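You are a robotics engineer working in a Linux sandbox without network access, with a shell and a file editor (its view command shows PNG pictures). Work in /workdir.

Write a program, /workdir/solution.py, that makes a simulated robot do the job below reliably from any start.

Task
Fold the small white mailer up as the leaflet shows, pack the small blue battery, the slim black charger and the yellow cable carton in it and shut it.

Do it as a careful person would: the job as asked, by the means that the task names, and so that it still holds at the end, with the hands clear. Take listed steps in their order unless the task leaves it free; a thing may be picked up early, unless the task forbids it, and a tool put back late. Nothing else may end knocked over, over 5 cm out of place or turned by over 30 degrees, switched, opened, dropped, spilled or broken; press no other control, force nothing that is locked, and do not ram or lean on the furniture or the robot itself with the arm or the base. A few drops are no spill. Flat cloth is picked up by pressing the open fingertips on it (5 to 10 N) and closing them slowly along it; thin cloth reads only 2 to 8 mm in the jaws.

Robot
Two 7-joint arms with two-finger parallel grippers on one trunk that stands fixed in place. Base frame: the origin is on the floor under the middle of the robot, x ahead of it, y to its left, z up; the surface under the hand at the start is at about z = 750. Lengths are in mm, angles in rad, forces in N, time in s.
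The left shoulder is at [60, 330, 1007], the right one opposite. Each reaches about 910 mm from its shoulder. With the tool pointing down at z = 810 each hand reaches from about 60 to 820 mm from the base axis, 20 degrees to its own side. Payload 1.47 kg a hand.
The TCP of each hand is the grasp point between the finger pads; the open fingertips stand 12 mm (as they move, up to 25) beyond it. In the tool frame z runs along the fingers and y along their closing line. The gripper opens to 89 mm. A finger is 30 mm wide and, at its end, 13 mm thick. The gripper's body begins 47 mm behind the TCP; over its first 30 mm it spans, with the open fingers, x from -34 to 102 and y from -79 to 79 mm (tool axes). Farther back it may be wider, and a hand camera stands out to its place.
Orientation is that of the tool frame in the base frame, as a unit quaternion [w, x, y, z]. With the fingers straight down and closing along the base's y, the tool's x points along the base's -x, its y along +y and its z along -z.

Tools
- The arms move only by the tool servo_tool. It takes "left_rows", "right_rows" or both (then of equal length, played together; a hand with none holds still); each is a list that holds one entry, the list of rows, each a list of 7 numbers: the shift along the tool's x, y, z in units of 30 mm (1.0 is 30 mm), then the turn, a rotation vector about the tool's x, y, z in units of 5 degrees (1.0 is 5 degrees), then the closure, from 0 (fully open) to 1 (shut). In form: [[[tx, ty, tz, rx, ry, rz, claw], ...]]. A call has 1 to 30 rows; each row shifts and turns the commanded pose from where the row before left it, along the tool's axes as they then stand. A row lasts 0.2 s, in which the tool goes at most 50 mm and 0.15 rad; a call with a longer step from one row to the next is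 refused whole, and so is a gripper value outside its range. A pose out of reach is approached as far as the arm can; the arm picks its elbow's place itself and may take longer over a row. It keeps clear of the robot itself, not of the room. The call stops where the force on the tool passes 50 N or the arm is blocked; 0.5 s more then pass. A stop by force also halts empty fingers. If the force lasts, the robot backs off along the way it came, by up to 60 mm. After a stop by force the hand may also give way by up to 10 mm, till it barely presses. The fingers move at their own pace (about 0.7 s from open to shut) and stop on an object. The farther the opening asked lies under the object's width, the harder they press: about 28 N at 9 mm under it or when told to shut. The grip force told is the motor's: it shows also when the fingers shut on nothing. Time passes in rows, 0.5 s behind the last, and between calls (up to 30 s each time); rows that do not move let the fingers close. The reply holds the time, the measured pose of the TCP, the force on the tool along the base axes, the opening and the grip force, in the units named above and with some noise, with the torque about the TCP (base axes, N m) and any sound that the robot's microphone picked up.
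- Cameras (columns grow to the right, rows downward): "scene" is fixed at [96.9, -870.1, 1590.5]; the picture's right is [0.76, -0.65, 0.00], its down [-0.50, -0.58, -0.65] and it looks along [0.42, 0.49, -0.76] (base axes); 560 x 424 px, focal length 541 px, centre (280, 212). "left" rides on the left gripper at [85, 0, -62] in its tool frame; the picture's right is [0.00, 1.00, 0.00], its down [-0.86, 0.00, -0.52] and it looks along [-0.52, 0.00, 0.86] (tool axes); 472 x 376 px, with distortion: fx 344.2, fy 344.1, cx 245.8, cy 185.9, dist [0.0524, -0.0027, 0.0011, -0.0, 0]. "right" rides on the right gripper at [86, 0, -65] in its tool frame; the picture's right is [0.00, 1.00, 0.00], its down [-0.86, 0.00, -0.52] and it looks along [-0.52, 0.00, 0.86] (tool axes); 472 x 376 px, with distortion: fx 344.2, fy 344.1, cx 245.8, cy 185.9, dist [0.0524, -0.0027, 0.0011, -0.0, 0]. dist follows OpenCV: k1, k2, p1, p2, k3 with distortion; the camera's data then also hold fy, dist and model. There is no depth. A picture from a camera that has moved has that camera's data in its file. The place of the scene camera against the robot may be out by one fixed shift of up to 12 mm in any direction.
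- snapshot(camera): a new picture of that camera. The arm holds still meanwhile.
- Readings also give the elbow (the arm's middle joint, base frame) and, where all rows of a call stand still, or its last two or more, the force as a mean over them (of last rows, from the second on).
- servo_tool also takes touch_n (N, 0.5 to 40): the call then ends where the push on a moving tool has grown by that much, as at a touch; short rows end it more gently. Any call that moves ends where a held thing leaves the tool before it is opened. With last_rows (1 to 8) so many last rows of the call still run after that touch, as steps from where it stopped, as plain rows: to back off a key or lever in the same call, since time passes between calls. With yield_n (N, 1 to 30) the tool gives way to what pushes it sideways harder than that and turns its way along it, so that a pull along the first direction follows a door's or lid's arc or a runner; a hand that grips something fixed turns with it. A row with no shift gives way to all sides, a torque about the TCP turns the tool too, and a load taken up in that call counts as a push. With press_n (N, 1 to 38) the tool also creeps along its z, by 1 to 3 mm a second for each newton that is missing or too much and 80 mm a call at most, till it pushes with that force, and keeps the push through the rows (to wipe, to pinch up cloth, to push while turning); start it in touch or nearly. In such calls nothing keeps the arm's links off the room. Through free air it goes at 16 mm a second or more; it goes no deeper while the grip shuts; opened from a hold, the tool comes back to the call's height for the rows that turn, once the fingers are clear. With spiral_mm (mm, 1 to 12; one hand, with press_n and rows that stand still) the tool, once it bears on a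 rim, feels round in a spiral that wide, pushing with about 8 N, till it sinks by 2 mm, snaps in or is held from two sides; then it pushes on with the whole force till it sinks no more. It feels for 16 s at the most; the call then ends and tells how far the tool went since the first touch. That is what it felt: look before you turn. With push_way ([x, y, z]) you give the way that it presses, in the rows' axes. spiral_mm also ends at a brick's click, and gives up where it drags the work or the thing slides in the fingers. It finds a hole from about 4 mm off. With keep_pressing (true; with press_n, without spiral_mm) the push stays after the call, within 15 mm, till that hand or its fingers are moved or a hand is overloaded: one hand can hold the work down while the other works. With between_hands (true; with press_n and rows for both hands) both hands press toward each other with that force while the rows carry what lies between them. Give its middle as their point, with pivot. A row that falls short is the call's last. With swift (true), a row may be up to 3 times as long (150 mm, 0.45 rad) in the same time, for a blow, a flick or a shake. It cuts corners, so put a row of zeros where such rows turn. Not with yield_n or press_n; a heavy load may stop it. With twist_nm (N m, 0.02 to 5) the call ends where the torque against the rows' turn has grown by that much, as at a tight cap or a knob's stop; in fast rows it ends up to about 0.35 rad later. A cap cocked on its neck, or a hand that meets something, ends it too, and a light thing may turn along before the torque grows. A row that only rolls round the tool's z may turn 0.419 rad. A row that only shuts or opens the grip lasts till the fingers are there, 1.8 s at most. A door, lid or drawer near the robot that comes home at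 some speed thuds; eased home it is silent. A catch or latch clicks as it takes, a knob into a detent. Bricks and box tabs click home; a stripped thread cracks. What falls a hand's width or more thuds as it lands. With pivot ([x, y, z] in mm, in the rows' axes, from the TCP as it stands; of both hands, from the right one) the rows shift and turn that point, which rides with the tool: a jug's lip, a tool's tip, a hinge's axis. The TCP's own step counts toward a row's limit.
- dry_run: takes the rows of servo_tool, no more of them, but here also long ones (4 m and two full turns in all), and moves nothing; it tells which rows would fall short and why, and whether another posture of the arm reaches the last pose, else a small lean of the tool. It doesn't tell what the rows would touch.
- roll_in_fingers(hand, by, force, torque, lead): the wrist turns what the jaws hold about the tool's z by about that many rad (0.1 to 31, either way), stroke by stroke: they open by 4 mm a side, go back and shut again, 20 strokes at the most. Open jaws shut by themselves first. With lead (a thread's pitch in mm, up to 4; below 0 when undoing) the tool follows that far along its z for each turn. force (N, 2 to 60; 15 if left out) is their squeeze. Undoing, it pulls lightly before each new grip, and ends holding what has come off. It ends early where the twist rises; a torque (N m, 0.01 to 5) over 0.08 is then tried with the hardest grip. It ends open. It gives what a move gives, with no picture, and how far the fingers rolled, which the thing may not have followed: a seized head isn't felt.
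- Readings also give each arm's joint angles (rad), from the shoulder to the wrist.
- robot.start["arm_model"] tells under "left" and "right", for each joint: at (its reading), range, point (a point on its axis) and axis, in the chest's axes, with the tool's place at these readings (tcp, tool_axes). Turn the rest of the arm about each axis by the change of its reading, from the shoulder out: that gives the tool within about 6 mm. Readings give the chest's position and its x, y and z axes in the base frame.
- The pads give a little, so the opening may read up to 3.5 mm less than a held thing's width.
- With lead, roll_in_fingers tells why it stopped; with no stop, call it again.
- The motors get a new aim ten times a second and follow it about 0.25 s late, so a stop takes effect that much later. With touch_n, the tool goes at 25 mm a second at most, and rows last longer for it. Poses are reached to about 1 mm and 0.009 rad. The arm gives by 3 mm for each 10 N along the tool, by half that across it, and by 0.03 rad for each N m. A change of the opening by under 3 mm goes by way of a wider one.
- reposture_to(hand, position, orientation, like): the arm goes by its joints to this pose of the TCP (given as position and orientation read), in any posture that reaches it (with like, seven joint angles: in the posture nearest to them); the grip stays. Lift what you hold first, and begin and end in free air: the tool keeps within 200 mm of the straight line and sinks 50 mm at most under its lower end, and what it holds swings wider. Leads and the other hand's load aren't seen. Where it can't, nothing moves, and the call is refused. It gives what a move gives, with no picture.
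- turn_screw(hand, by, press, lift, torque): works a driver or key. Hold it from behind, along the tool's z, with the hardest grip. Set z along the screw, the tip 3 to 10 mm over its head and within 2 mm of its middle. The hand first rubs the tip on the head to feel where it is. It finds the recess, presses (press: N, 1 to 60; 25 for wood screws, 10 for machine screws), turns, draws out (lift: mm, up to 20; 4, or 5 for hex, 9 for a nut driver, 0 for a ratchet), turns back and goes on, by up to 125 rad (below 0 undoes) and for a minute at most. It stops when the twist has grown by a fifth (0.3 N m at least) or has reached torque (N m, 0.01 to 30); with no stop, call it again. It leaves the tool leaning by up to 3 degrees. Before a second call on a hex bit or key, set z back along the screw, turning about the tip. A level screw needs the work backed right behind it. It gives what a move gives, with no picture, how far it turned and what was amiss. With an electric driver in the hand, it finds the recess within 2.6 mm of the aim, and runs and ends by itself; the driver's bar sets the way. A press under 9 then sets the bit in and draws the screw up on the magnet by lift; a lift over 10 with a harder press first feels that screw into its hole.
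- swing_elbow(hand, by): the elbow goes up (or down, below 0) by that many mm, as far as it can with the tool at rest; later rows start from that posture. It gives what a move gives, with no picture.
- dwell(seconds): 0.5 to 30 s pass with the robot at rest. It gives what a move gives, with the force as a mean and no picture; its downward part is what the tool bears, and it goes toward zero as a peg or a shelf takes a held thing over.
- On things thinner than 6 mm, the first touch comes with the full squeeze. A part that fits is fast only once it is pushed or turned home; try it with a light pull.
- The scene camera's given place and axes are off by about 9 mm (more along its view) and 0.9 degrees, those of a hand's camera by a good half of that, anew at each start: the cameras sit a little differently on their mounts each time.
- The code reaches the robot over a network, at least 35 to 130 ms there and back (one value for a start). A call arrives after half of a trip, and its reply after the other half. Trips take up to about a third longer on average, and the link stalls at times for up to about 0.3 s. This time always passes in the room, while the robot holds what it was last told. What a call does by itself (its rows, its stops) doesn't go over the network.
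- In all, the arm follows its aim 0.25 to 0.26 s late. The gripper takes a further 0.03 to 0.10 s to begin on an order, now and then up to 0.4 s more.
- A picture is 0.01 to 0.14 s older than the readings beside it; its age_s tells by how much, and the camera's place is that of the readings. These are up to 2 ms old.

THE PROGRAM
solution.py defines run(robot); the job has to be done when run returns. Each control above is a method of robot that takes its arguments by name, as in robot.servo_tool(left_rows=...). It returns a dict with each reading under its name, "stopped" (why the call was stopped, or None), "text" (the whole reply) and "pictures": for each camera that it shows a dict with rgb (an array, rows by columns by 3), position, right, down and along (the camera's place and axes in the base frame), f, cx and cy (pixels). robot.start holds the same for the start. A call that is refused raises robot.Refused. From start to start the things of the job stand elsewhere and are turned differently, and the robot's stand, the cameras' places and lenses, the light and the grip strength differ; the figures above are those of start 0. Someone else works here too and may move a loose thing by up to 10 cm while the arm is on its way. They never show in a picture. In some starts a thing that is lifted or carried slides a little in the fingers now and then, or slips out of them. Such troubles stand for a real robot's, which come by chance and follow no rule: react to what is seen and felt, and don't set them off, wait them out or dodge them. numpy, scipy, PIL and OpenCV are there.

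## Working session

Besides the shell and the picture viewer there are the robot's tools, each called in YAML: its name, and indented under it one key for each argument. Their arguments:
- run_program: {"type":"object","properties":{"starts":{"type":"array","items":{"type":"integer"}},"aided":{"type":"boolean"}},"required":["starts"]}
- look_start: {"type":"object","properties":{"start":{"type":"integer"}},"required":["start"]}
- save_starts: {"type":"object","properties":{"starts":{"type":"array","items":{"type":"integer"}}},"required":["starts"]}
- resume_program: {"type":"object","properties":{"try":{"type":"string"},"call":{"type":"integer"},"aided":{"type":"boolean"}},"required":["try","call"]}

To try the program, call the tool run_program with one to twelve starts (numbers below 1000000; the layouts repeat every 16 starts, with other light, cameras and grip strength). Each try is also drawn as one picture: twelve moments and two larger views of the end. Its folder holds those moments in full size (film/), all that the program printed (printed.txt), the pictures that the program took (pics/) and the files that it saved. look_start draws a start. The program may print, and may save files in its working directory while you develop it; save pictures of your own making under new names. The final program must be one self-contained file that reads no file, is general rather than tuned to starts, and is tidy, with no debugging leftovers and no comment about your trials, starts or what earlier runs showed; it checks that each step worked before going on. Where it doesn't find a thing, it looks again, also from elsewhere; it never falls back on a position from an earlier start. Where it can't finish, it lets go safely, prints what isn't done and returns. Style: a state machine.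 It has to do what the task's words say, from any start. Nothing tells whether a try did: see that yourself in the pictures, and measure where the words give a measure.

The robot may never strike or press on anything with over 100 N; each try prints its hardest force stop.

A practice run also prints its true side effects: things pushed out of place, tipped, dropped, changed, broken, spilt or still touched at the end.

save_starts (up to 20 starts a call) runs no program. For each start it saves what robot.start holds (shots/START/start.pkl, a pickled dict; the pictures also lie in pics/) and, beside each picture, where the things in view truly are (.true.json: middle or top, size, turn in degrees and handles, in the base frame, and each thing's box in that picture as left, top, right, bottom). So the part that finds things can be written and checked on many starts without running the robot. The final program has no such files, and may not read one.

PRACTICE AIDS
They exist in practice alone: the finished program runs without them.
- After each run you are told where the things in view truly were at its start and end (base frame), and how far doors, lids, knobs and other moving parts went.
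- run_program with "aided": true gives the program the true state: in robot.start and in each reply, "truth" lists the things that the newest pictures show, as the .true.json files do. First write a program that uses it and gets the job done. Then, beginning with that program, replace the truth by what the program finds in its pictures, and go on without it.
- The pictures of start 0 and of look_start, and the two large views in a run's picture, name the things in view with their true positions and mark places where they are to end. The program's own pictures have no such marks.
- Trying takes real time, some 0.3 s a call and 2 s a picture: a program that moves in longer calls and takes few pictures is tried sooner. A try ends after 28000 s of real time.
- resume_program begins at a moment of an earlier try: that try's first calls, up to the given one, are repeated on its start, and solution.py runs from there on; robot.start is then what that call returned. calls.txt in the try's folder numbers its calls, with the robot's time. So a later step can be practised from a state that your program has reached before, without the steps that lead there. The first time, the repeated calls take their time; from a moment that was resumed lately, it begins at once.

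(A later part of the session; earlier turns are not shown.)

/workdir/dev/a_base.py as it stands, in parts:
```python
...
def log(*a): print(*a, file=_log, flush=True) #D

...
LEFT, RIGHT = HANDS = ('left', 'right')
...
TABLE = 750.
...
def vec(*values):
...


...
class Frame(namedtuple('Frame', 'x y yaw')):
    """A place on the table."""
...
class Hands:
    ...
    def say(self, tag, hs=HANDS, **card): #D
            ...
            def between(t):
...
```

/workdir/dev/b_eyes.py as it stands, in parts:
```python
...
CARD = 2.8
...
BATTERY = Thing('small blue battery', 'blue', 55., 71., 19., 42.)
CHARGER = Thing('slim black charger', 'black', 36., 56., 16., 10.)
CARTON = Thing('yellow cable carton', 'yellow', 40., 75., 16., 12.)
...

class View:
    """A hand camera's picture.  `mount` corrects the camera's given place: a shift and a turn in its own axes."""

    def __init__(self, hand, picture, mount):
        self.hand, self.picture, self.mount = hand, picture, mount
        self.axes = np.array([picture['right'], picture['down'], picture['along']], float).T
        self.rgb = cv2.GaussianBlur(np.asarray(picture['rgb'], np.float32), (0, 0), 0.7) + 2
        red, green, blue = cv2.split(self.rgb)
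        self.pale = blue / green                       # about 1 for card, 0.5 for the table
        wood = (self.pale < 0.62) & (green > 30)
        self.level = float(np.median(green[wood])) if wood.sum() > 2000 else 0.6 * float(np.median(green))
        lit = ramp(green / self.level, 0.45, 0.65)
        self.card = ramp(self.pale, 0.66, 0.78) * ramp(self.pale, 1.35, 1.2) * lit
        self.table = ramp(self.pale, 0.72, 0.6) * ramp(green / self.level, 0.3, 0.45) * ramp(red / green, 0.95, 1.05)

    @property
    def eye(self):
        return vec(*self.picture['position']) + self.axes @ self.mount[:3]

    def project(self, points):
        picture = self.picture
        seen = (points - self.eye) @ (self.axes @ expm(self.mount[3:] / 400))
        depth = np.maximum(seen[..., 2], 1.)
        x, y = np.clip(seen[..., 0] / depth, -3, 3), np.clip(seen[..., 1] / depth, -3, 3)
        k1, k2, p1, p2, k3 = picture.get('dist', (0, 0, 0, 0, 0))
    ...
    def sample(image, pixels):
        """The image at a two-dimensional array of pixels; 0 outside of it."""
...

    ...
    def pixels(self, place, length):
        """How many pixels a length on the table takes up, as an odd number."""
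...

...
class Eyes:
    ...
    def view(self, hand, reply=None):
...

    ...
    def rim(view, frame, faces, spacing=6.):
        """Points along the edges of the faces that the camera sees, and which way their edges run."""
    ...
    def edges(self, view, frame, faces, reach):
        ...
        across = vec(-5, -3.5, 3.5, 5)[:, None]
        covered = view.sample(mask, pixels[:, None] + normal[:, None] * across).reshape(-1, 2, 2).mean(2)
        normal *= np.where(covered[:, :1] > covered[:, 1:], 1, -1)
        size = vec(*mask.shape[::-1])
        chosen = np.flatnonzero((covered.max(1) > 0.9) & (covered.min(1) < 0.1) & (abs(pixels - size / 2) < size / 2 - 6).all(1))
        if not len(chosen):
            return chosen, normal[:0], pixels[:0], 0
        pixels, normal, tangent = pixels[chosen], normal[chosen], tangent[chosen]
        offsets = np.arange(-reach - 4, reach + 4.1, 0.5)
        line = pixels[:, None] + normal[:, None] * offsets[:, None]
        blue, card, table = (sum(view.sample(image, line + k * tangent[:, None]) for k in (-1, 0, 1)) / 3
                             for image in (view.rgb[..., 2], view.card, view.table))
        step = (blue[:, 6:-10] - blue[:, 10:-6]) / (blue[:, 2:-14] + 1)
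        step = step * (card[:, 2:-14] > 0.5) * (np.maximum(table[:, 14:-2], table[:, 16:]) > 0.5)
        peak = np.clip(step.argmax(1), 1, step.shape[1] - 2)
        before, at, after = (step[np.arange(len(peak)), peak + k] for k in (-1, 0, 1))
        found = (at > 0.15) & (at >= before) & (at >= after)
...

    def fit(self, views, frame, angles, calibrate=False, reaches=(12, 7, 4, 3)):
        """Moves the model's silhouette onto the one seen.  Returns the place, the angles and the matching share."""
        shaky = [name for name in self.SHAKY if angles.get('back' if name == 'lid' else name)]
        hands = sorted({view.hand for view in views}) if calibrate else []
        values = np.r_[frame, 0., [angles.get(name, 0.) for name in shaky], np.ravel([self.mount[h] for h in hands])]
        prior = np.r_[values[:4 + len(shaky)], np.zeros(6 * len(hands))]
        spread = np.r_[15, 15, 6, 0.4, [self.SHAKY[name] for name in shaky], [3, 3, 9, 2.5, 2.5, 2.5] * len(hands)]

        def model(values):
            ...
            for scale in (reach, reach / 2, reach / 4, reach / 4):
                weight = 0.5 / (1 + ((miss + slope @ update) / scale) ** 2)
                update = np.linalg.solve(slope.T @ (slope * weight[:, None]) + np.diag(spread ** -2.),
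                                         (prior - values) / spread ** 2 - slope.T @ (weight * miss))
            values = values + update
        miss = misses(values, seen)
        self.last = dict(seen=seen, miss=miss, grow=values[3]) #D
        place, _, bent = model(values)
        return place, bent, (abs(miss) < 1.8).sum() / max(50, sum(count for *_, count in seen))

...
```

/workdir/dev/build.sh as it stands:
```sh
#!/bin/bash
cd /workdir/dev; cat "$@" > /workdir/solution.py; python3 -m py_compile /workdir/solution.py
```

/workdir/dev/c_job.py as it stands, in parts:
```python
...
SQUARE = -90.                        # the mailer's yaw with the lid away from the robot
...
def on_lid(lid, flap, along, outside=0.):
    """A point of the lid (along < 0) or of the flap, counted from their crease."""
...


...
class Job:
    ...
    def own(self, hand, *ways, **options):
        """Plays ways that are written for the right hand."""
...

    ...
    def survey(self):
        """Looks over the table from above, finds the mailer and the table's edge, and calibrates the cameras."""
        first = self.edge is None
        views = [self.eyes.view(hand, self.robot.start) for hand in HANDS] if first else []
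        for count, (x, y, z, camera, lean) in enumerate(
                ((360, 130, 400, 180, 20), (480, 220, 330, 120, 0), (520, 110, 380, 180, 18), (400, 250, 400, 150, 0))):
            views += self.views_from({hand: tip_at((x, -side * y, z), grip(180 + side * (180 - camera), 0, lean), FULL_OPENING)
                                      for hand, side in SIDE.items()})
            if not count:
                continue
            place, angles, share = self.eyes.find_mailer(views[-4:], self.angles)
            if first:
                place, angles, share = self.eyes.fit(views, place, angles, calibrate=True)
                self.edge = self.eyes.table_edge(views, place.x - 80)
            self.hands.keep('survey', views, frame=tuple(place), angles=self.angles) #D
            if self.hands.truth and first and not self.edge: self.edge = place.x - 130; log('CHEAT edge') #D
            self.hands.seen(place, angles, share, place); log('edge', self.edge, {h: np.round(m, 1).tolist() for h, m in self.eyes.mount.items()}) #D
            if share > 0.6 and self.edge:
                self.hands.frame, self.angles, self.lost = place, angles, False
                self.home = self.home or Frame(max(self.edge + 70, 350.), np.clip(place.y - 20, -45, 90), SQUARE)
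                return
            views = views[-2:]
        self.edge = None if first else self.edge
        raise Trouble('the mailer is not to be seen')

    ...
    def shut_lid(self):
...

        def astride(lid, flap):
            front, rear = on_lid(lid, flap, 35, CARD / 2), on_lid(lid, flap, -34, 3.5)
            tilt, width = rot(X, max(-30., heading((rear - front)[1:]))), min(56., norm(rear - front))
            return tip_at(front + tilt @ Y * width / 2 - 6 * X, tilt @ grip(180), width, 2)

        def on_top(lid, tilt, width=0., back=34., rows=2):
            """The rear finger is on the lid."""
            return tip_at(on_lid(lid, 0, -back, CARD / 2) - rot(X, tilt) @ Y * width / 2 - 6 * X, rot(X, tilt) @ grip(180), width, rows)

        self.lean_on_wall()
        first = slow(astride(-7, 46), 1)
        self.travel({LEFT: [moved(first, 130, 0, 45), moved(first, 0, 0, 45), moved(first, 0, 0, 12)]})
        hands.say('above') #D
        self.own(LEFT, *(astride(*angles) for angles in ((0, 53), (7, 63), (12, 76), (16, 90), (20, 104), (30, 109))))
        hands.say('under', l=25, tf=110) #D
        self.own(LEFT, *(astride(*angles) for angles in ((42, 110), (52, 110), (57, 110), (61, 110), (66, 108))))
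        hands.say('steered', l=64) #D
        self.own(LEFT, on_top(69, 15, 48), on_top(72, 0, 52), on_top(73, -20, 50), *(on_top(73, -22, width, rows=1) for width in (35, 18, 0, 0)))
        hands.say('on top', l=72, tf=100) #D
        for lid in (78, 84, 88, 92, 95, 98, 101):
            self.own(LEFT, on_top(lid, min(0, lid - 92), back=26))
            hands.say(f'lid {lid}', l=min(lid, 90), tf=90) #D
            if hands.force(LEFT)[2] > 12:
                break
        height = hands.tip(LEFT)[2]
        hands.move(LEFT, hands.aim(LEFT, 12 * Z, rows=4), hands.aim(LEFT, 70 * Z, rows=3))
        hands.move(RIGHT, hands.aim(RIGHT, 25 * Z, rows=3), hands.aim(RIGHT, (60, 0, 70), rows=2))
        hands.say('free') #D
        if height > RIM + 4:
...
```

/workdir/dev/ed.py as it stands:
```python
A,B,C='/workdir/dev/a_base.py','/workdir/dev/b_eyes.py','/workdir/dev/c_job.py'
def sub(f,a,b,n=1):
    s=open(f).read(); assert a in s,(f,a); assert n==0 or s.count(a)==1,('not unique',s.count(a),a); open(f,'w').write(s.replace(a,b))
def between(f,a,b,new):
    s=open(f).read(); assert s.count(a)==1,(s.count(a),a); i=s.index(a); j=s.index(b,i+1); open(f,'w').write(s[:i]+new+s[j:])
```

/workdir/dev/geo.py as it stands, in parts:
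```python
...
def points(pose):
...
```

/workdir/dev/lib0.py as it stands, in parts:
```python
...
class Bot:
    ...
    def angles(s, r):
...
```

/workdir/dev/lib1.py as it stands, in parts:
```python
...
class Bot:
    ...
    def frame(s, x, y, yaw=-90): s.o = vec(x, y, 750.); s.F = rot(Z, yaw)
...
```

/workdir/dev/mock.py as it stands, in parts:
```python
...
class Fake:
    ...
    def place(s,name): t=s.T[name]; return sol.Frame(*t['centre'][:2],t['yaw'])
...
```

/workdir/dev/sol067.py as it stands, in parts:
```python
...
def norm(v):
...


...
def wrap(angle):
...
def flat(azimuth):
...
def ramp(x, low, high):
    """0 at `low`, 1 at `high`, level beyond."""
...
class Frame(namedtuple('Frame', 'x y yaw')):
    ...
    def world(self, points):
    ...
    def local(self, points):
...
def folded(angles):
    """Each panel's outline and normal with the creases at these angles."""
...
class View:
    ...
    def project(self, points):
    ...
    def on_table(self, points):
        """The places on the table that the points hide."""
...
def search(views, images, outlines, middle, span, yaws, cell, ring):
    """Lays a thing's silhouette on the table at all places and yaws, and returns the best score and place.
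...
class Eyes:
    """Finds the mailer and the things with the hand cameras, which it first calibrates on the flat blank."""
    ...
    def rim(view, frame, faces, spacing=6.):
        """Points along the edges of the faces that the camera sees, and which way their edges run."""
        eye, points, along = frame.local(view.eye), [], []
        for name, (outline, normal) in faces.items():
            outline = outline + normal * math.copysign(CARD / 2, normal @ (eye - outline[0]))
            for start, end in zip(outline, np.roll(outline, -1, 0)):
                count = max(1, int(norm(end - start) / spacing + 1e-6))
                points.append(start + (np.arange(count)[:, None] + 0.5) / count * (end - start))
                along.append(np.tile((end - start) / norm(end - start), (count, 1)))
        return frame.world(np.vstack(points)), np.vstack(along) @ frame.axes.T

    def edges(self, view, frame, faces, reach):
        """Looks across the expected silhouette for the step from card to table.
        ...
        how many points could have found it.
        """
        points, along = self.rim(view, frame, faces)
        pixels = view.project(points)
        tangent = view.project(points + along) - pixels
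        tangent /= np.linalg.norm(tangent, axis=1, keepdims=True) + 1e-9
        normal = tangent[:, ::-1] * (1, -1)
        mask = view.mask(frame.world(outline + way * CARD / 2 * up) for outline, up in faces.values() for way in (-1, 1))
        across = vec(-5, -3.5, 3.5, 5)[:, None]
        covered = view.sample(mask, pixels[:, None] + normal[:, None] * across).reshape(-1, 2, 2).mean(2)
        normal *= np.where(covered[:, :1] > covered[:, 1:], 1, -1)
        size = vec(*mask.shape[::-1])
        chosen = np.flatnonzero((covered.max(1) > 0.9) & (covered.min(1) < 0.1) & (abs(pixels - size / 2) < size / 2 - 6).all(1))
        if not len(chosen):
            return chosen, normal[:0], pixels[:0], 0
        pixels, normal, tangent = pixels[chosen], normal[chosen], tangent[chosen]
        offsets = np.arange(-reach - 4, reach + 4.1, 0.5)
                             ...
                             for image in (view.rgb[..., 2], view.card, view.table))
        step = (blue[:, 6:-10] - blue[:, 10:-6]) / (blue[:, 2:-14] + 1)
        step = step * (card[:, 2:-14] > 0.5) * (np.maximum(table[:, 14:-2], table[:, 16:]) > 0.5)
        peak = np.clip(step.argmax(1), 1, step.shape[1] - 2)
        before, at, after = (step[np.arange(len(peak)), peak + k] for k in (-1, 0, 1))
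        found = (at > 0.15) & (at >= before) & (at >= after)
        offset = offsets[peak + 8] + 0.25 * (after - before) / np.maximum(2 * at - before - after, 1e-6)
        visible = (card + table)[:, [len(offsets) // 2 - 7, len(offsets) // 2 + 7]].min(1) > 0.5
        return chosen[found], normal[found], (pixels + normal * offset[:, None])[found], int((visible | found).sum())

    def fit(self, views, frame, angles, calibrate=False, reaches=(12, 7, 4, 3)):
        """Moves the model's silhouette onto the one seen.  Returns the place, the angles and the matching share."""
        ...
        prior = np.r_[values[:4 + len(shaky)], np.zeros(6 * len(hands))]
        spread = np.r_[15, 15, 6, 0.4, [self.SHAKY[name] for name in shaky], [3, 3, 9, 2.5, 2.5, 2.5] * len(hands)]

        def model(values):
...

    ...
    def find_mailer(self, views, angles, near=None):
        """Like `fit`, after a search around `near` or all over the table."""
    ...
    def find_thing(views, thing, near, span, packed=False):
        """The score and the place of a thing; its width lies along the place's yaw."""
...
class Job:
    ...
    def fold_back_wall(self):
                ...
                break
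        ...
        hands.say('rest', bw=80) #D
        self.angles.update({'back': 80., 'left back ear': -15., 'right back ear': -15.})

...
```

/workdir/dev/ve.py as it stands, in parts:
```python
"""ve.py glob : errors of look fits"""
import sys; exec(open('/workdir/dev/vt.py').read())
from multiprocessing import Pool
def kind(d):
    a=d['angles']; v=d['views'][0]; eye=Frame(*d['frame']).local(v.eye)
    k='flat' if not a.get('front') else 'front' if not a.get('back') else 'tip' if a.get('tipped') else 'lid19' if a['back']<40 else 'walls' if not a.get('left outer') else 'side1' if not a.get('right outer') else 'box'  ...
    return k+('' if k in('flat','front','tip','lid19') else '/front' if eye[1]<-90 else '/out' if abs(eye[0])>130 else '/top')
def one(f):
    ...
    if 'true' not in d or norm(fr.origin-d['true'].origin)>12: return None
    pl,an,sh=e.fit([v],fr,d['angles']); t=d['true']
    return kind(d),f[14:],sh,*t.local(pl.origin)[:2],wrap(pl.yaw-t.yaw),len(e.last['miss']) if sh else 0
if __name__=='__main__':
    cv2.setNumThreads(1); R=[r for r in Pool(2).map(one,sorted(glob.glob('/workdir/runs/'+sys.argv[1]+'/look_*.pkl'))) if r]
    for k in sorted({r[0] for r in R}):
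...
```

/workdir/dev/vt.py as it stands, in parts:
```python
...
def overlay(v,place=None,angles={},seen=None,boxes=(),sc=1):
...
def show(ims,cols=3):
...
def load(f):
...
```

```bash
cd /workdir && PYTHONPATH=dev python3 - <<'E'
from ed import *
sub(C,"""        def astride(lid, flap):
            front, rear = on_lid(lid, flap, 35, CARD / 2)""","""        def astride(lid, flap, along=35):
            front, rear = on_lid(lid, flap, along, CARD / 2)""")
between(C,"        self.own(LEFT, *(astride(*angles) for angles in ((42, 110)","            self.own(LEFT, on_top(lid, min(0, lid - 92)","""        self.own(LEFT, *(astride(*angles) for angles in (
            (42, 110), (52, 110), (57, 110), (61, 110), (66, 107), (70, 103, 27), (74, 97, 20), (77, 91, 15))))
        hands.say('steered', l=72, tf=105) #D
        self.own(LEFT, on_top(77, 5, 48), on_top(77, -10, 50), on_top(77, -20, 50), *(on_top(77, -20, width, rows=1) for width in (35, 18, 0, 0)))
        hands.say('on top', l=76, tf=100) #D
        for lid in (84, 88, 92, 95, 98, 101):
""")
sub(C,"                self.home = self.home or Frame(max(self.edge + 70, 350.), np.clip(place.y - 20, -45, 90), SQUARE)\n","""                x = max(self.edge + 70, 350.)
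                self.home = self.home or Frame(x, np.clip(place.y - 20, np.interp(x, (400, 460), (-45, 25)), 90), SQUARE)
""")
E
dev/build.sh a_base.py b_eyes.py c_job.py; (dev/mockall.sh 11 1 > /tmp/mk.txt; cat /tmp/mk.txt); python3 dev/ve.py '067*'; grep -h "^edge" runs/067*/log.txt | cut -c1-12 | tr '\n' ' '; grep -h "  stands [0-9]" runs/067*/log.txt | awk '{printf "%.2f ",$2}'
```

```text
--- 11
calls 274 t 556 swings 26 max j1,j3 {'left': [51.0, 50.0, 151.0], 'right': [73.0, 47.0, 150.0]}
--- 1
calls 267 t 543 swings 15 max j1,j3 {'left': [49.0, 48.0, 152.0], 'right': [76.0, 44.0, 149.0]}
22 fold_front_wall  t44 hh5
box/out      16 share 0.68 min 0.36 067_start22/look_279 n69 mean [ 0.   0.9 -0. ] rms [1.1 1.7 0.6] worst 067_start27/look_315 [1.8 3.1 0.5]
box/top      48 share 0.83 min 0.66 067_start22/look_266 n54 mean [-0.3 -0.1  0.1] rms [1.  1.1 0.2] worst 067_start29/look_278 [1.6 2.  0.4]
flap/out      1 share 0.43 min 0.43 067_start22/look_332 n72 mean [ 0.7 -0.1 -0.6] rms [0.7 0.1 0.6] worst 067_start22/look_332 [ 0.7 -0.1 -0.6]
flat         16 share 0.81 min 0.65 067_start26/look_017 n68 mean [ 0.3 -0.   0.3] rms [1.2 1.  0.3] worst 067_start18/look_018 [2.2 0.7 0.6]
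front         8 share 0.83 min 0.50 067_start22/look_040 n52 mean [-0.1  0.4  0.1] rms [1.  1.4 0.4] worst 067_start26/look_038 [-1.9  1.3  0.4]
lid19         8 share 0.63 min 0.40 067_start18/look_070 n77 mean [0.2 0.5 0. ] rms [1.1 1.3 0.3] worst 067_start29/look_074 [1.  1.6 0.7]
shut/top      7 share 0.74 min 0.70 067_start21/look_346 n42 mean [ 0.5  2.3 -0.3] rms [1.1 2.8 0.4] worst 067_start20/look_380 [-0.9  4.9 -0.3]
side1/out    16 share 0.56 min 0.00 067_start18/look_171 n46 mean [-1.2  0.2 -0.2] rms [1.6 1.  0.5] worst 067_start18/look_171 [-3.   1.5 -0.3]
tip           7 share 0.89 min 0.77 067_start22/look_062 n91 mean [ 0.2 -2.9  0.1] rms [1.  3.  0.3] worst 067_start21/look_064 [ 0.8 -4.3  0.2]
walls/out    40 share 0.59 min 0.28 067_start19/look_087 n62 mean [-0.3  0.5  0. ] rms [1.5 1.4 0.3] worst 067_start20/look_099 [-3.9  0.9  0.5]
wing/out     40 share 0.65 min 0.40 067_start29/look_309 n67 mean [-0.1  1.1  0.1] rms [1.  1.5 0.5] worst 067_start19/look_287 [0.2 4.2 0.5]
edge 280.0 { edge 280.0 { edge 278.0 { edge 330.0 { edge 382.0 { edge 280.0 { edge 380.0 { edge 230.0 { 0.90 0.00 0.00 0.00 0.02 0.01 0.87 0.00 0.00 0.00 0.01 0.01 0.03 0.00 0.00 0.00 0.00 0.00 0.40 0.00 0.01 0.00 0.00 0.00 0.50 0.00 0.15 0.01 0.01 0.00 0.79 0.00 0.04 0.00 0.00 0.00 0.86 0.00 0.00 0.00 0.00 0.00 0.91 0.00 0.00 0.00 0.00 0.00 
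```

```bash
cd /workdir && cat > dev/vs.py <<'E'
"""vs.py names : overlays of look fits; green = edge found, red = expected but not found"""
import sys; exec(open('/workdir/dev/vt.py').read())
ims=[]
for f in sys.argv[1:]:
    d=load(f+'.pkl'); e=Eyes(None); v=d['views'][0]; e.mount[v.hand]=v.mount
    pl,an,sh=e.fit([v],Frame(*d['frame']),d['angles']); im=overlay(v,None)
    P=v.project(e.rim(v,pl,folded(an))[0])
    s=e.edges(v,pl,folded(an),3)
    for q in P: cv2.circle(im,tuple(np.round(q).astype(int)),1,(255,120,0),-1)
    for q in P[e.expected]: cv2.circle(im,tuple(np.round(q).astype(int)),2,(0,0,255),-1)
    for q in s[2]: cv2.circle(im,tuple(np.round(q).astype(int)),2,(0,255,0),-1)
    cv2.putText(im,f'{f[9:]} {sh:.2f}',(4,14),0,.5,(0,255,255),1); ims.append(im)
show(ims)
E
PYTHONPATH=dev python3 - <<'E'
from ed import *
sub(B,"        return chosen[found], normal[found],","        self.expected = chosen[visible] #D\n        return chosen[found], normal[found],")
E
python3 dev/vs.py 067_start18/look_171 067_start19/look_087 067_start22/look_279 067_start18/look_070 067_start29/look_309 067_start22/look_040
```

```text
(no output)
```

View /workdir/pics/a.png

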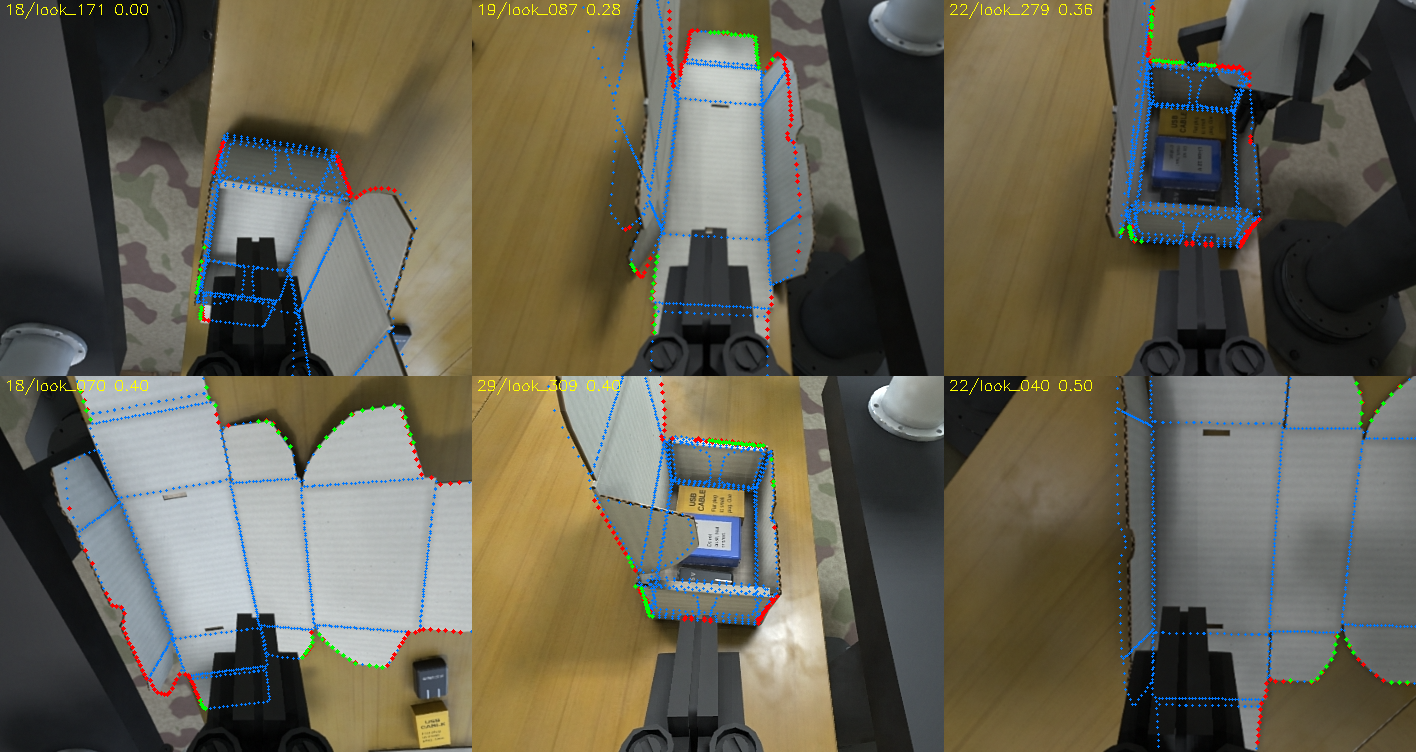

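```bash
cd /workdir && cp dev/b_eyes.py dev/b_eyes_old.py && PYTHONPATH=dev python3 - <<'E'
from ed import *
between(B,"        offsets = np.arange(-reach - 4, reach + 4.1, 0.5)","    def fit(self, views",'''        offsets = np.arange(-reach - 5, reach + 5.1, 0.5)
        line = pixels[:, None] + normal[:, None] * offsets[:, None]
        colours = sum(view.sample(view.rgb, line + k * tangent[:, None]) for k in (-2, -1, 0, 1, 2)) / 5 + 0.1
        bands = cv2.blur(colours, (5, 1))
        inside, outside = bands[:, 4:-16], bands[:, 16:-4]
        step = (paleness(inside) - paleness(outside)) * (paleness(inside) > 0.62) * view.is_table(outside) \\
            * (inside[..., 1] > 0.35 * view.level)
        contrast = (inside - outside) / np.linalg.norm(inside - outside + 1e-3, axis=2, keepdims=True)
        slope = ((colours[:, 8:-12] - colours[:, 12:-8]) * contrast).sum(2) * (step > np.maximum(0.13, 0.7 * step.max(1, keepdims=True)))
        peak = np.clip(slope.argmax(1), 1, slope.shape[1] - 2)
        before, at, after = (slope[np.arange(len(peak)), peak + k] for k in (-1, 0, 1))
        found = (at > 0) & (at >= before) & (at >= after)
        offset = offsets[peak + 10] + 0.25 * (after - before) / np.maximum(2 * at - before - after, 1e-6)
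        visible = view.is_table(bands[:, [len(offsets) // 2 - 8, len(offsets) // 2 + 8]]).any(1)
        self.expected = chosen[visible] #D
        return chosen[found], normal[found], (pixels + normal * offset[:, None])[found], int((visible | found).sum())

''')
sub(B,"class View:",'''def paleness(colours):
    """About 1 for card, and 0.5 for the table."""
    return colours[..., 2] / colours[..., 1]


class View:''')
sub(B,"        self.pale = blue / green                       # about 1 for card, 0.5 for the table\n","        self.pale = paleness(self.rgb)\n")
sub(B,"    @property\n    def eye(self):",'''    def is_table(self, colours):
        return (paleness(colours) < 0.68) & (colours[..., 0] > colours[..., 1]) & (colours[..., 1] > 0.2 * self.level)

    @property
    def eye(self):''')
sub(B,"reaches=(12, 7, 4, 3)","reaches=(20, 12, 7, 4, 3)")
sub(B,"/ max(50, sum(count","/ max(40, sum(count")
sub(C,"self.angles.update({'back': 80., ","self.angles.update({'back': 86., ")
E
sed -i "s|    pl,an,sh=e.fit(\[v\],fr,d\['angles'\])|    if d['angles'].get('back')==80: d['angles']['back']=86.\n&|" dev/ve.py; sed -i "s|    pl,an,sh=e.fit(\[v\],Frame|    if d['angles'].get('back')==80: d['angles']['back']=86.\n&|" dev/vs.py; time python3 dev/ve.py '067*'
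```

```text
box/out      16 share 0.91 min 0.85 067_start27/look_315 n83 mean [-0.2  2.   0.3] rms [1.2 4.6 0.6] worst 067_start22/look_279 [ 1.1 17.7  1.9]
box/top      48 share 0.97 min 0.84 067_start19/look_261 n64 mean [-0.3 -0.3  0.2] rms [1.  1.3 0.2] worst 067_start29/look_283 [1.8 2.1 0.5]
flap/out      1 share 0.86 min 0.86 067_start22/look_332 n102 mean [ 1.1  0.8 -0. ] rms [1.1 0.8 0. ] worst 067_start22/look_332 [ 1.1  0.8 -0. ]
flat         16 share 0.93 min 0.83 067_start21/look_011 n70 mean [ 0.4 -0.   0.2] rms [1.3 1.  0.3] worst 067_start18/look_018 [2.5 0.7 0.5]
front         8 share 0.90 min 0.81 067_start18/look_040 n56 mean [-0.1  0.4  0.1] rms [1.1 1.4 0.4] worst 067_start26/look_038 [-2.3  1.4  0.3]
lid19         8 share 0.94 min 0.90 067_start22/look_068 n90 mean [0.5 0.5 0.1] rms [1.1 1.3 0.3] worst 067_start29/look_074 [1.3 1.7 0.8]
shut/top      7 share 0.94 min 0.92 067_start19/look_328 n44 mean [ 0.6  2.8 -0.2] rms [1.1 3.  0.3] worst 067_start19/look_328 [ 0.5  4.4 -0.1]
side1/out    16 share 0.85 min 0.52 067_start20/look_178 n66 mean [-1.  -0.2 -0.1] rms [1.4 1.6 0.4] worst 067_start20/look_178 [-1.1 -3.5  0.2]
tip           7 share 0.95 min 0.89 067_start19/look_059 n97 mean [ 0.2 -2.9  0.1] rms [1.  3.  0.3] worst 067_start21/look_064 [ 0.8 -4.4  0.2]
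walls/out    40 share 0.89 min 0.76 067_start22/look_095 n68 mean [-0.1  0.4  0. ] rms [1.6 1.4 0.3] worst 067_start20/look_099 [-3.8  1.   0.5]
wing/out     40 share 0.91 min 0.82 067_start20/look_331 n79 mean [-0.5  0.9  0. ] rms [1.1 1.3 0.5] worst 067_start20/look_331 [-2.3 -0.5 -1.1]
real	0m48.545s
user	1m29.259s
sys	0m1.280s
```

```bash
cd /workdir && python3 dev/vs.py 067_start22/look_279 067_start20/look_178 067_start18/look_171 067_start20/look_099 067_start21/look_064 067_start19/look_328
```

```text
(no output)
```

View /workdir/pics/a.png

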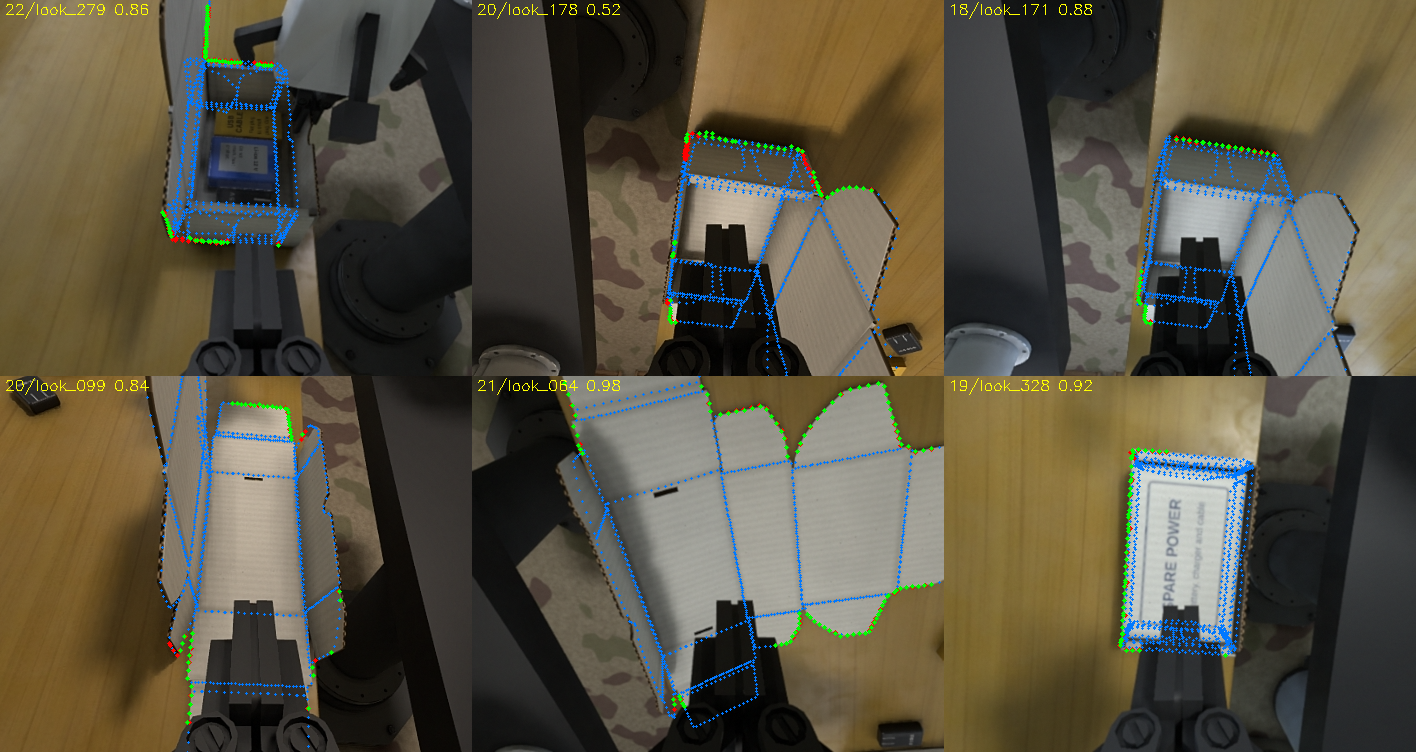

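```bash
cd /workdir && python3 - <<'E'
import glob,re,numpy as np
R={}
for f in sorted(glob.glob('runs/067*/log.txt')):
    step=None;k=0
    for l in open(f):
        if l.startswith('=='): step=l[3:].split(' cpu')[0];k=0
        if '] round' in l:
            h='l' if 'left' in step else 'r'
            F=[float(x) for x in re.search(' '+h+r'\([^)]*\)F\(([^)]*)\)',l).group(1).split()]
            R.setdefault((step,k),[]).append(int(F[1])); k+=1
for k,v in R.items(): print(k,v)
E
PYTHONPATH=dev python3 - <<'E'
from ed import *
between(B,"        for name, (outline, normal) in faces.items():\n            outline = outline + normal","        return frame.world(np.vstack(points))",'''        for outline, normal in faces.values():
            runs = np.roll(outline, -1, 0) - outline
            sight = np.cross(runs, outline - eye)
            faces_out = np.sign((sight * (outline - outline.mean(0))).sum(1) * (sight @ normal))
            for start, run in zip(outline + np.outer(faces_out, normal) * CARD / 2, runs):
                count = max(1, int(norm(run) / spacing + 1e-6))
                points.append(start + (np.arange(count)[:, None] + 0.5) / count * run)
                along.append(np.tile(run / norm(run), (count, 1)))
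''')
sub(B,'"""Points along the edges of the faces that the camera sees, and which way their edges run."""','"""Points along the outermost edges of the panels as the camera sees them, and which way these run."""')
sub(B,"across = vec(-5, -3.5, 3.5, 5)[:, None]","across = vec(-4, -2.5, 2.5, 4)[:, None]")
sub(B,"spread = np.r_[15, 15, 6, 0.4, [self.SHAKY[name] for name in shaky],","slack = 0.3 if angles.get('left outer') else 1.   # a folded side steadies the walls\n        spread = np.r_[8, 8, 4, 0.4, [slack * self.SHAKY[name] for name in shaky],")
E
python3 dev/ve.py '067*'
```

```text
('fold the right ears', 0) [4, 4, 4, 3, 2, 5, 3, 3]
('fold the right ears', 1) [-6, -5, -4, -4, -5, -3, -4, -5]
('fold the right ears', 2) [4, 4, 3, 4, 2, 4, 4, 4]
('fold the left ears', 0) [3, 3, 4, 3, 3, 2, 4, 3]
('fold the left ears', 1) [-2, -3, -2, -2, -3, -4, -3, -2]
('fold the left ears', 2) [4, 3, 3, 2, 2, 3, 3, 3]
('fold the left wing', 0) [-3, -4, -5, -4, -4, -3, -5, -4]
('fold the right wing', 0) [-4, -4, -4, -2, -3, -5, -2, -3]
box/out      16 share 0.91 min 0.82 067_start20/look_326 n107 mean [-0.2  1.   0.2] rms [1.  1.4 0.3] worst 067_start27/look_315 [1.4 3.  0.5]
box/top      48 share 0.93 min 0.76 067_start19/look_261 n122 mean [-0.2  0.4  0.2] rms [1.  1.4 0.3] worst 067_start21/look_273 [ 1.6 -3.7  0.1]
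flap/out      1 share 0.97 min 0.97 067_start22/look_332 n118 mean [ 0.5  0.3 -0.4] rms [0.5 0.3 0.4] worst 067_start22/look_332 [ 0.5  0.3 -0.4]
flat         16 share 0.93 min 0.82 067_start21/look_011 n70 mean [ 0.4 -0.   0.2] rms [1.3 1.  0.3] worst 067_start18/look_018 [2.6 0.7 0.5]
front         8 share 0.90 min 0.77 067_start18/look_040 n78 mean [0.3 0.8 0.2] rms [1.2 1.6 0.4] worst 067_start27/look_038 [1.9 2.3 0.9]
lid19         8 share 0.88 min 0.84 067_start27/look_064 n90 mean [1.  0.3 0.2] rms [1.5 1.2 0.4] worst 067_start29/look_074 [2.  1.4 0.9]
shut/top      7 share 0.98 min 0.90 067_start29/look_353 n72 mean [ 0.2  1.  -0.3] rms [1.  1.8 0.3] worst 067_start18/look_334 [-0.8  3.3 -0.3]
side1/out    16 share 0.89 min 0.80 067_start19/look_167 n94 mean [-0.5  0.6 -0. ] rms [1.4 1.9 0.6] worst 067_start27/look_154 [2.4 5.2 1.1]
tip           7 share 0.94 min 0.88 067_start19/look_059 n100 mean [ 0.8 -2.7  0.1] rms [1.2 2.9 0.3] worst 067_start21/look_064 [ 1.4 -4.3  0.2]
walls/out    40 share 0.89 min 0.54 067_start22/look_088 n88 mean [-0.2  0.7 -0. ] rms [1.9 1.4 0.3] worst 067_start26/look_093 [-4.5  1.2  0.4]
wing/out     40 share 0.91 min 0.81 067_start20/look_331 n112 mean [-0.7  0.7  0. ] rms [1.2 1.1 0.4] worst 067_start19/look_287 [-1.   2.1 -0.7]
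```

```bash
cd /workdir && cat > dev/vp.py <<'E'
"""vp.py glob : recovery from wrong priors"""
import sys; s=open('/workdir/dev/ve.py').read(); exec(s[:s.index('def one')])
def one(a):
    i,f=a; d=load(f); e=Eyes(None); v=d['views'][0]; e.mount[v.hand]=v.mount; t=d['true']; rng=np.random.default_rng(i)
    if d['angles'].get('back')==80: d['angles']['back']=86.
    if norm(Frame(*d['frame']).origin-t.origin)>12 or d['held']: return None
    r=rng.choice([12,20,35,60,90]); x,y,_=t.origin+r*flat(rng.uniform(0,360)); fr=Frame(x,y,t.yaw+rng.uniform(-1,1)*min(r/3,25))
    pl,an,sh=e.fit([v],fr,d['angles']); er=lambda pl:norm(pl.origin-t.origin)+abs(wrap(pl.yaw-t.yaw))
    p2,a2,s2=e.find_mailer([v],d['angles'],fr)
    return kind(d),f[14:-4],r,sh,er(pl),s2,er(p2)
if __name__=='__main__':
    cv2.setNumThreads(1); R=[r for r in Pool(2).map(one,list(enumerate(sorted(glob.glob('/workdir/runs/'+sys.argv[1]+'/look_*.pkl'))))) if r]
    print(len(R),'local ok',sum(r[4]<7 for r in R),'search ok',sum(r[6]<7 for r in R))
    print('wrong local shares',sorted(round(r[3],2) for r in R if r[4]>7)[-12:])
    for r in R:
        if r[6]>7 or r[4]>7 and r[3]>.7: print(r[0],r[1],r[2],np.round(r[3:],2))
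E
time python3 dev/vp.py '067*'
```

```text
135 local ok 61 search ok 111
wrong local shares [np.float64(0.46), np.float64(0.48), np.float64(0.5), np.float64(0.52), np.float64(0.53), np.float64(0.53), np.float64(0.55), np.float64(0.55), np.float64(0.59), np.float64(0.67), np.float64(0.72), np.float64(0.72)]
walls/out 067_start18/look_092 60 [ 0.24 72.94  0.44 62.12]
side1/out 067_start18/look_171 60 [  0.    73.14   0.   130.4 ]
box/top 067_start18/look_244 12 [  0.93   1.73   0.3  204.38]
walls/out 067_start19/look_087 35 [ 0.   39.03  0.31 84.79]
walls/out 067_start20/look_099 12 [ 0.8   3.07  0.59 62.5 ]
side1/out 067_start20/look_178 35 [  0.    41.55   0.44 147.05]
box/top 067_start20/look_277 90 [  0.   111.35   0.   131.31]
walls/out 067_start21/look_091 60 [ 0.   65.16  0.54 39.96]
side1/out 067_start21/look_173 35 [ 0.   39.4   0.22 80.39]
wing/out 067_start21/look_302 90 [  0.42  97.28   0.6  131.92]
shut/top 067_start21/look_346 35 [ 0.72 35.17  0.99  2.93]
walls/out 067_start22/look_088 35 [ 0.53 19.32  0.48 18.9 ]
walls/out 067_start22/look_113 35 [ 0.88  2.67  0.   82.68]
side1/out 067_start22/look_165 12 [  0.89   2.6    0.   126.79]
box/top 067_start22/look_247 20 [8.6000e-01 3.0000e-01 1.4000e-01 1.9769e+02]
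box/top 067_start22/look_261 20 [0.72 7.13 0.97 1.06]
wing/out 067_start22/look_288 35 [  0.94   1.98   0.62 144.13]
side1/out 067_start26/look_168 12 [  0.88   1.     0.   130.04]
box/top 067_start26/look_250 90 [  0.    93.75   0.61 234.99]
wing/out 067_start26/look_300 60 [ 0.48 61.87  0.65 63.66]
tip 067_start27/look_058 90 [  0.   103.11   0.3   58.35]
walls/out 067_start27/look_084 35 [ 0.15 44.52  0.67 41.61]
box/top 067_start27/look_271 90 [  0.   101.     0.4   48.02]
box/top 067_start27/look_305 60 [ 0.15 42.86  0.59 54.7 ]
wing/out 067_start27/look_324 90 [  0.   113.06   0.   100.45]
side1/out 067_start29/look_179 60 [ 0.2  71.66  0.43 72.91]
real	1m43.567s
user	3m17.331s
sys	0m1.632s
```

```bash
cd /workdir && cat > dev/vi.py <<'E'
"""vi.py glob [show] : item finding on closer/seek/inside pictures"""
import sys; exec(open('/workdir/dev/vt.py').read())
from multiprocessing import Pool
TH={t.name:t for t in (BATTERY,CHARGER,CARTON)}
def err(p,t): return p.x-t['centre'][0],p.y-t['centre'][1],wrap(2*(p.yaw-t['yaw']))/2
def one(f):
    d=load(f); out=[]
    if 'closer' in f:
        th=TH[d['thing']]; s,p=Eyes.find_thing(d['views'],th,Frame(*d['frame']),45); out.append(('closer',th.colour,f[14:-4],0,s,*err(p,d['truth'][th.name]),p))
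    elif 'seek' in f:
        for th in TH.values():
            t=d['truth'].get(th.name)
            if not t or t['centre'][0]<d['frame'][0]+60 and abs(t['centre'][1]-d['frame'][1])<90: continue
            (s,p),k=max((Eyes.find_thing([v],th,(d['edge']+230,v.eye[1]),300),k) for k,v in enumerate(d['views'])); out.append(('seek',th.colour,f[14:-4],k,s,*err(p,t),p))
    elif abs(d['true'].local(d['views'][0].eye)[0])<30 and d['angles'].get('right outer') and not d['angles'].get('flap'):
        for th in TH.values():
            t=d['truth'].get(th.name)
            if t and norm(d['true'].local(vec(*t['centre']))[:2])<70 and t['centre'][2]<790:
                s,p=Eyes.find_thing(d['views'],th,d['true'],70,packed=True); out.append(('inside',th.colour,f[14:-4],0,s,*err(p,t),p))
    return out
if __name__=='__main__':
    cv2.setNumThreads(1); kinds=sys.argv[2].split(',') if len(sys.argv)>2 else ('closer','seek','look')
    R=sum(Pool(2).map(one,sorted(f for k in kinds for f in glob.glob('/workdir/runs/'+sys.argv[1]+f'/{k}_*.pkl')),1),[]); bad=[]
    for k in sorted({r[:2] for r in R}):
        r=[x for x in R if x[:2]==k]; a=np.array([x[4:8] for x in r]); E=np.hypot(a[:,1],a[:,2])+abs(a[:,3])/2
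        print(k,len(r),'score mean %.2f'%a[:,0].mean(),'low',np.sort(a[:,0])[:3].round(2),'err median %.1f'%np.median(E),'high',np.sort(E)[-3:].round(1))
        bad+=[(e+max(0,.6-x[4])*30,x) for e,x in zip(E,r)]
    ims=[]
    for _,x in sorted(bad,key=lambda b:-b[0])[:8]:
        d=load(x[2]+'.pkl'); v=d['views'][x[3]]; th=[t for t in TH.values() if t.colour==x[1]][0]; im=overlay(v,boxes=[(th,x[8])],sc=2)
        c=np.clip((2*v.project(vec(*d['truth'][th.name]['centre']))).astype(int),(175,150),(944-175,752-150)); im=im[c[1]-150:c[1]+150,c[0]-175:c[0]+175].copy()
        cv2.putText(im,f'{x[2][9:]} {x[4]:.2f} '+' '.join('%.0f'%q for q in x[5:8]),(4,14),0,.5,(0,255,255),1); ims.append(im)
    show(ims,4)
E
time python3 dev/vi.py '067*'
```

```text
('closer', 'black') 18 score mean 0.76 low [0.48 0.54 0.65] err median 3.2 high [4.6 5.8 7.7]
('closer', 'blue') 10 score mean 0.61 low [-0.05  0.41  0.62] err median 2.0 high [ 5.2  6.  54.8]
('closer', 'yellow') 16 score mean 0.66 low [0.21 0.24 0.42] err median 3.5 high [ 6.1 19.1 21.5]
('inside', 'black') 40 score mean 0.82 low [0.6  0.61 0.61] err median 2.5 high [ 53.5 156.5 174.4]
('inside', 'blue') 8 score mean 0.95 low [0.94 0.94 0.95] err median 1.5 high [1.7 1.7 2.2]
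('inside', 'yellow') 24 score mean 0.85 low [0.61 0.7  0.72] err median 2.0 high [ 4.2 13.3 35.3]
('seek', 'black') 10 score mean 0.73 low [0.55 0.59 0.66] err median 2.8 high [  3.8   5.  167.6]
('seek', 'blue') 12 score mean 0.77 low [0.59 0.66 0.69] err median 1.6 high [2.7 3.  3.8]
('seek', 'yellow') 10 score mean 0.74 low [0.38 0.42 0.49] err median 2.3 high [ 4.4 60.8 63.3]
real	0m52.734s
user	1m41.254s
sys	0m1.293s
```

View /workdir/pics/a.png

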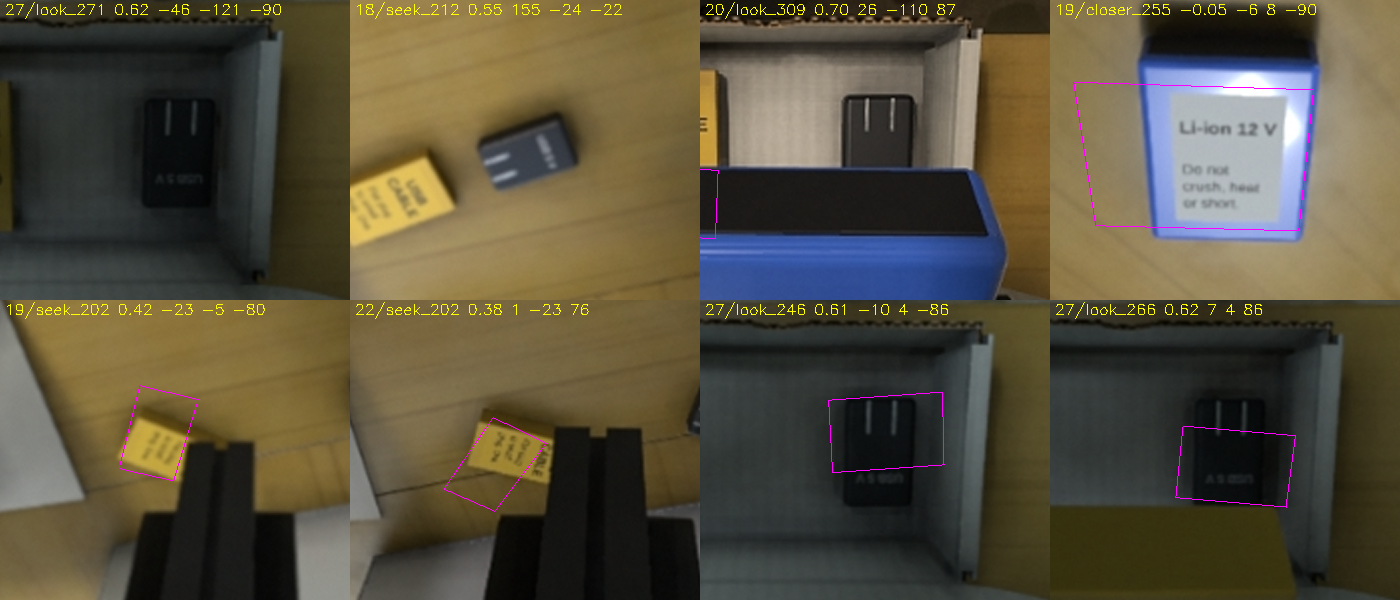

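```bash
cd /workdir && PYTHONPATH=dev python3 - <<'E'
from ed import *
between(B,"    def colour(self, name, ground):","def search(views",'''    def smoothed(self, image, how, place, length):
        """The image without its dark (how: closing) or bright (opening) details under this length at a place."""
        size = 1 + 2 * round(length / 2 * self.picture['f'] / norm(vec(*place[:2], TABLE) - self.eye))
        return cv2.morphologyEx(np.asarray(image, np.float32), how, np.ones((size, size)))

    def colour(self, name, place, packed):
        """How much each pixel looks like one of the things, as it lies on the table or in the mailer."""
        red, green, blue = cv2.split(self.rgb)
        bluish = ramp((blue - red) / self.level, 0.18, 0.33)
        if name == 'blue':
            return bluish
        if name == 'black':
            dark = ramp(green / self.smoothed(green, cv2.MORPH_CLOSE, place, 55), 0.7, 0.5) if packed else ramp(green / self.level, 1.3, 1.1)
            return ramp(self.pale, 0.66, 0.8) * (1 - bluish) * dark
        yellowish = ramp(self.pale, 0.66, 0.56)
        if packed:
            return yellowish
        wood = self.pale < 0.66
        chroma = np.where(wood, green - blue, np.median((green - blue)[wood]) if wood.any() else 1.)
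        around = self.smoothed(self.smoothed(chroma, cv2.MORPH_CLOSE, place, 10), cv2.MORPH_OPEN, place, 55)
        return yellowish * ramp(chroma / (around + 1), 1.1, 1.3)


''')
between(B,"    def pixels(self, place, length):","    def on_table(self","")
between(B,"            ground = view.card if packed else view.table","        top = np.array([(x * thing.width",'''            colour = view.colour(thing.colour, near, packed)
            whole = view.smoothed(colour, cv2.MORPH_CLOSE, near, thing.label)
            ground = (1 - colour) * (1 if packed else ramp(view.pale, 0.86, 0.74))
            return 2 * whole - 1, 2 * ground - 1

''')
E
sed -i "s/and not d\['angles'\].get('flap'):/and not d['angles'].get('flap') and abs(d['hands'][d['views'][0].hand][2]-45)>12:/" dev/vi.py; python3 dev/vi.py '067*'
```

```text
('closer', 'black') 18 score mean 0.81 low [0.73 0.75 0.77] err median 3.5 high [7.9 7.9 8.4]
('closer', 'blue') 10 score mean 0.79 low [0.5  0.74 0.76] err median 1.7 high [2.3 2.8 4.3]
('closer', 'yellow') 16 score mean 0.92 low [0.86 0.88 0.9 ] err median 1.6 high [3.7 3.8 4.1]
('inside', 'black') 24 score mean 0.84 low [0.74 0.75 0.76] err median 2.2 high [4.  4.7 5.7]
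('inside', 'blue') 8 score mean 0.96 low [0.95 0.95 0.95] err median 1.5 high [1.7 1.7 2.2]
('inside', 'yellow') 16 score mean 0.86 low [0.7  0.72 0.79] err median 2.0 high [2.5 3.7 4.2]
('seek', 'black') 10 score mean 0.74 low [0.61 0.7  0.72] err median 6.3 high [6.9 7.2 8. ]
('seek', 'blue') 12 score mean 0.80 low [0.7  0.72 0.73] err median 1.5 high [2.8 3.  3. ]
('seek', 'yellow') 10 score mean 0.79 low [0.55 0.57 0.69] err median 2.4 high [  3.2  22.  289.1]
```

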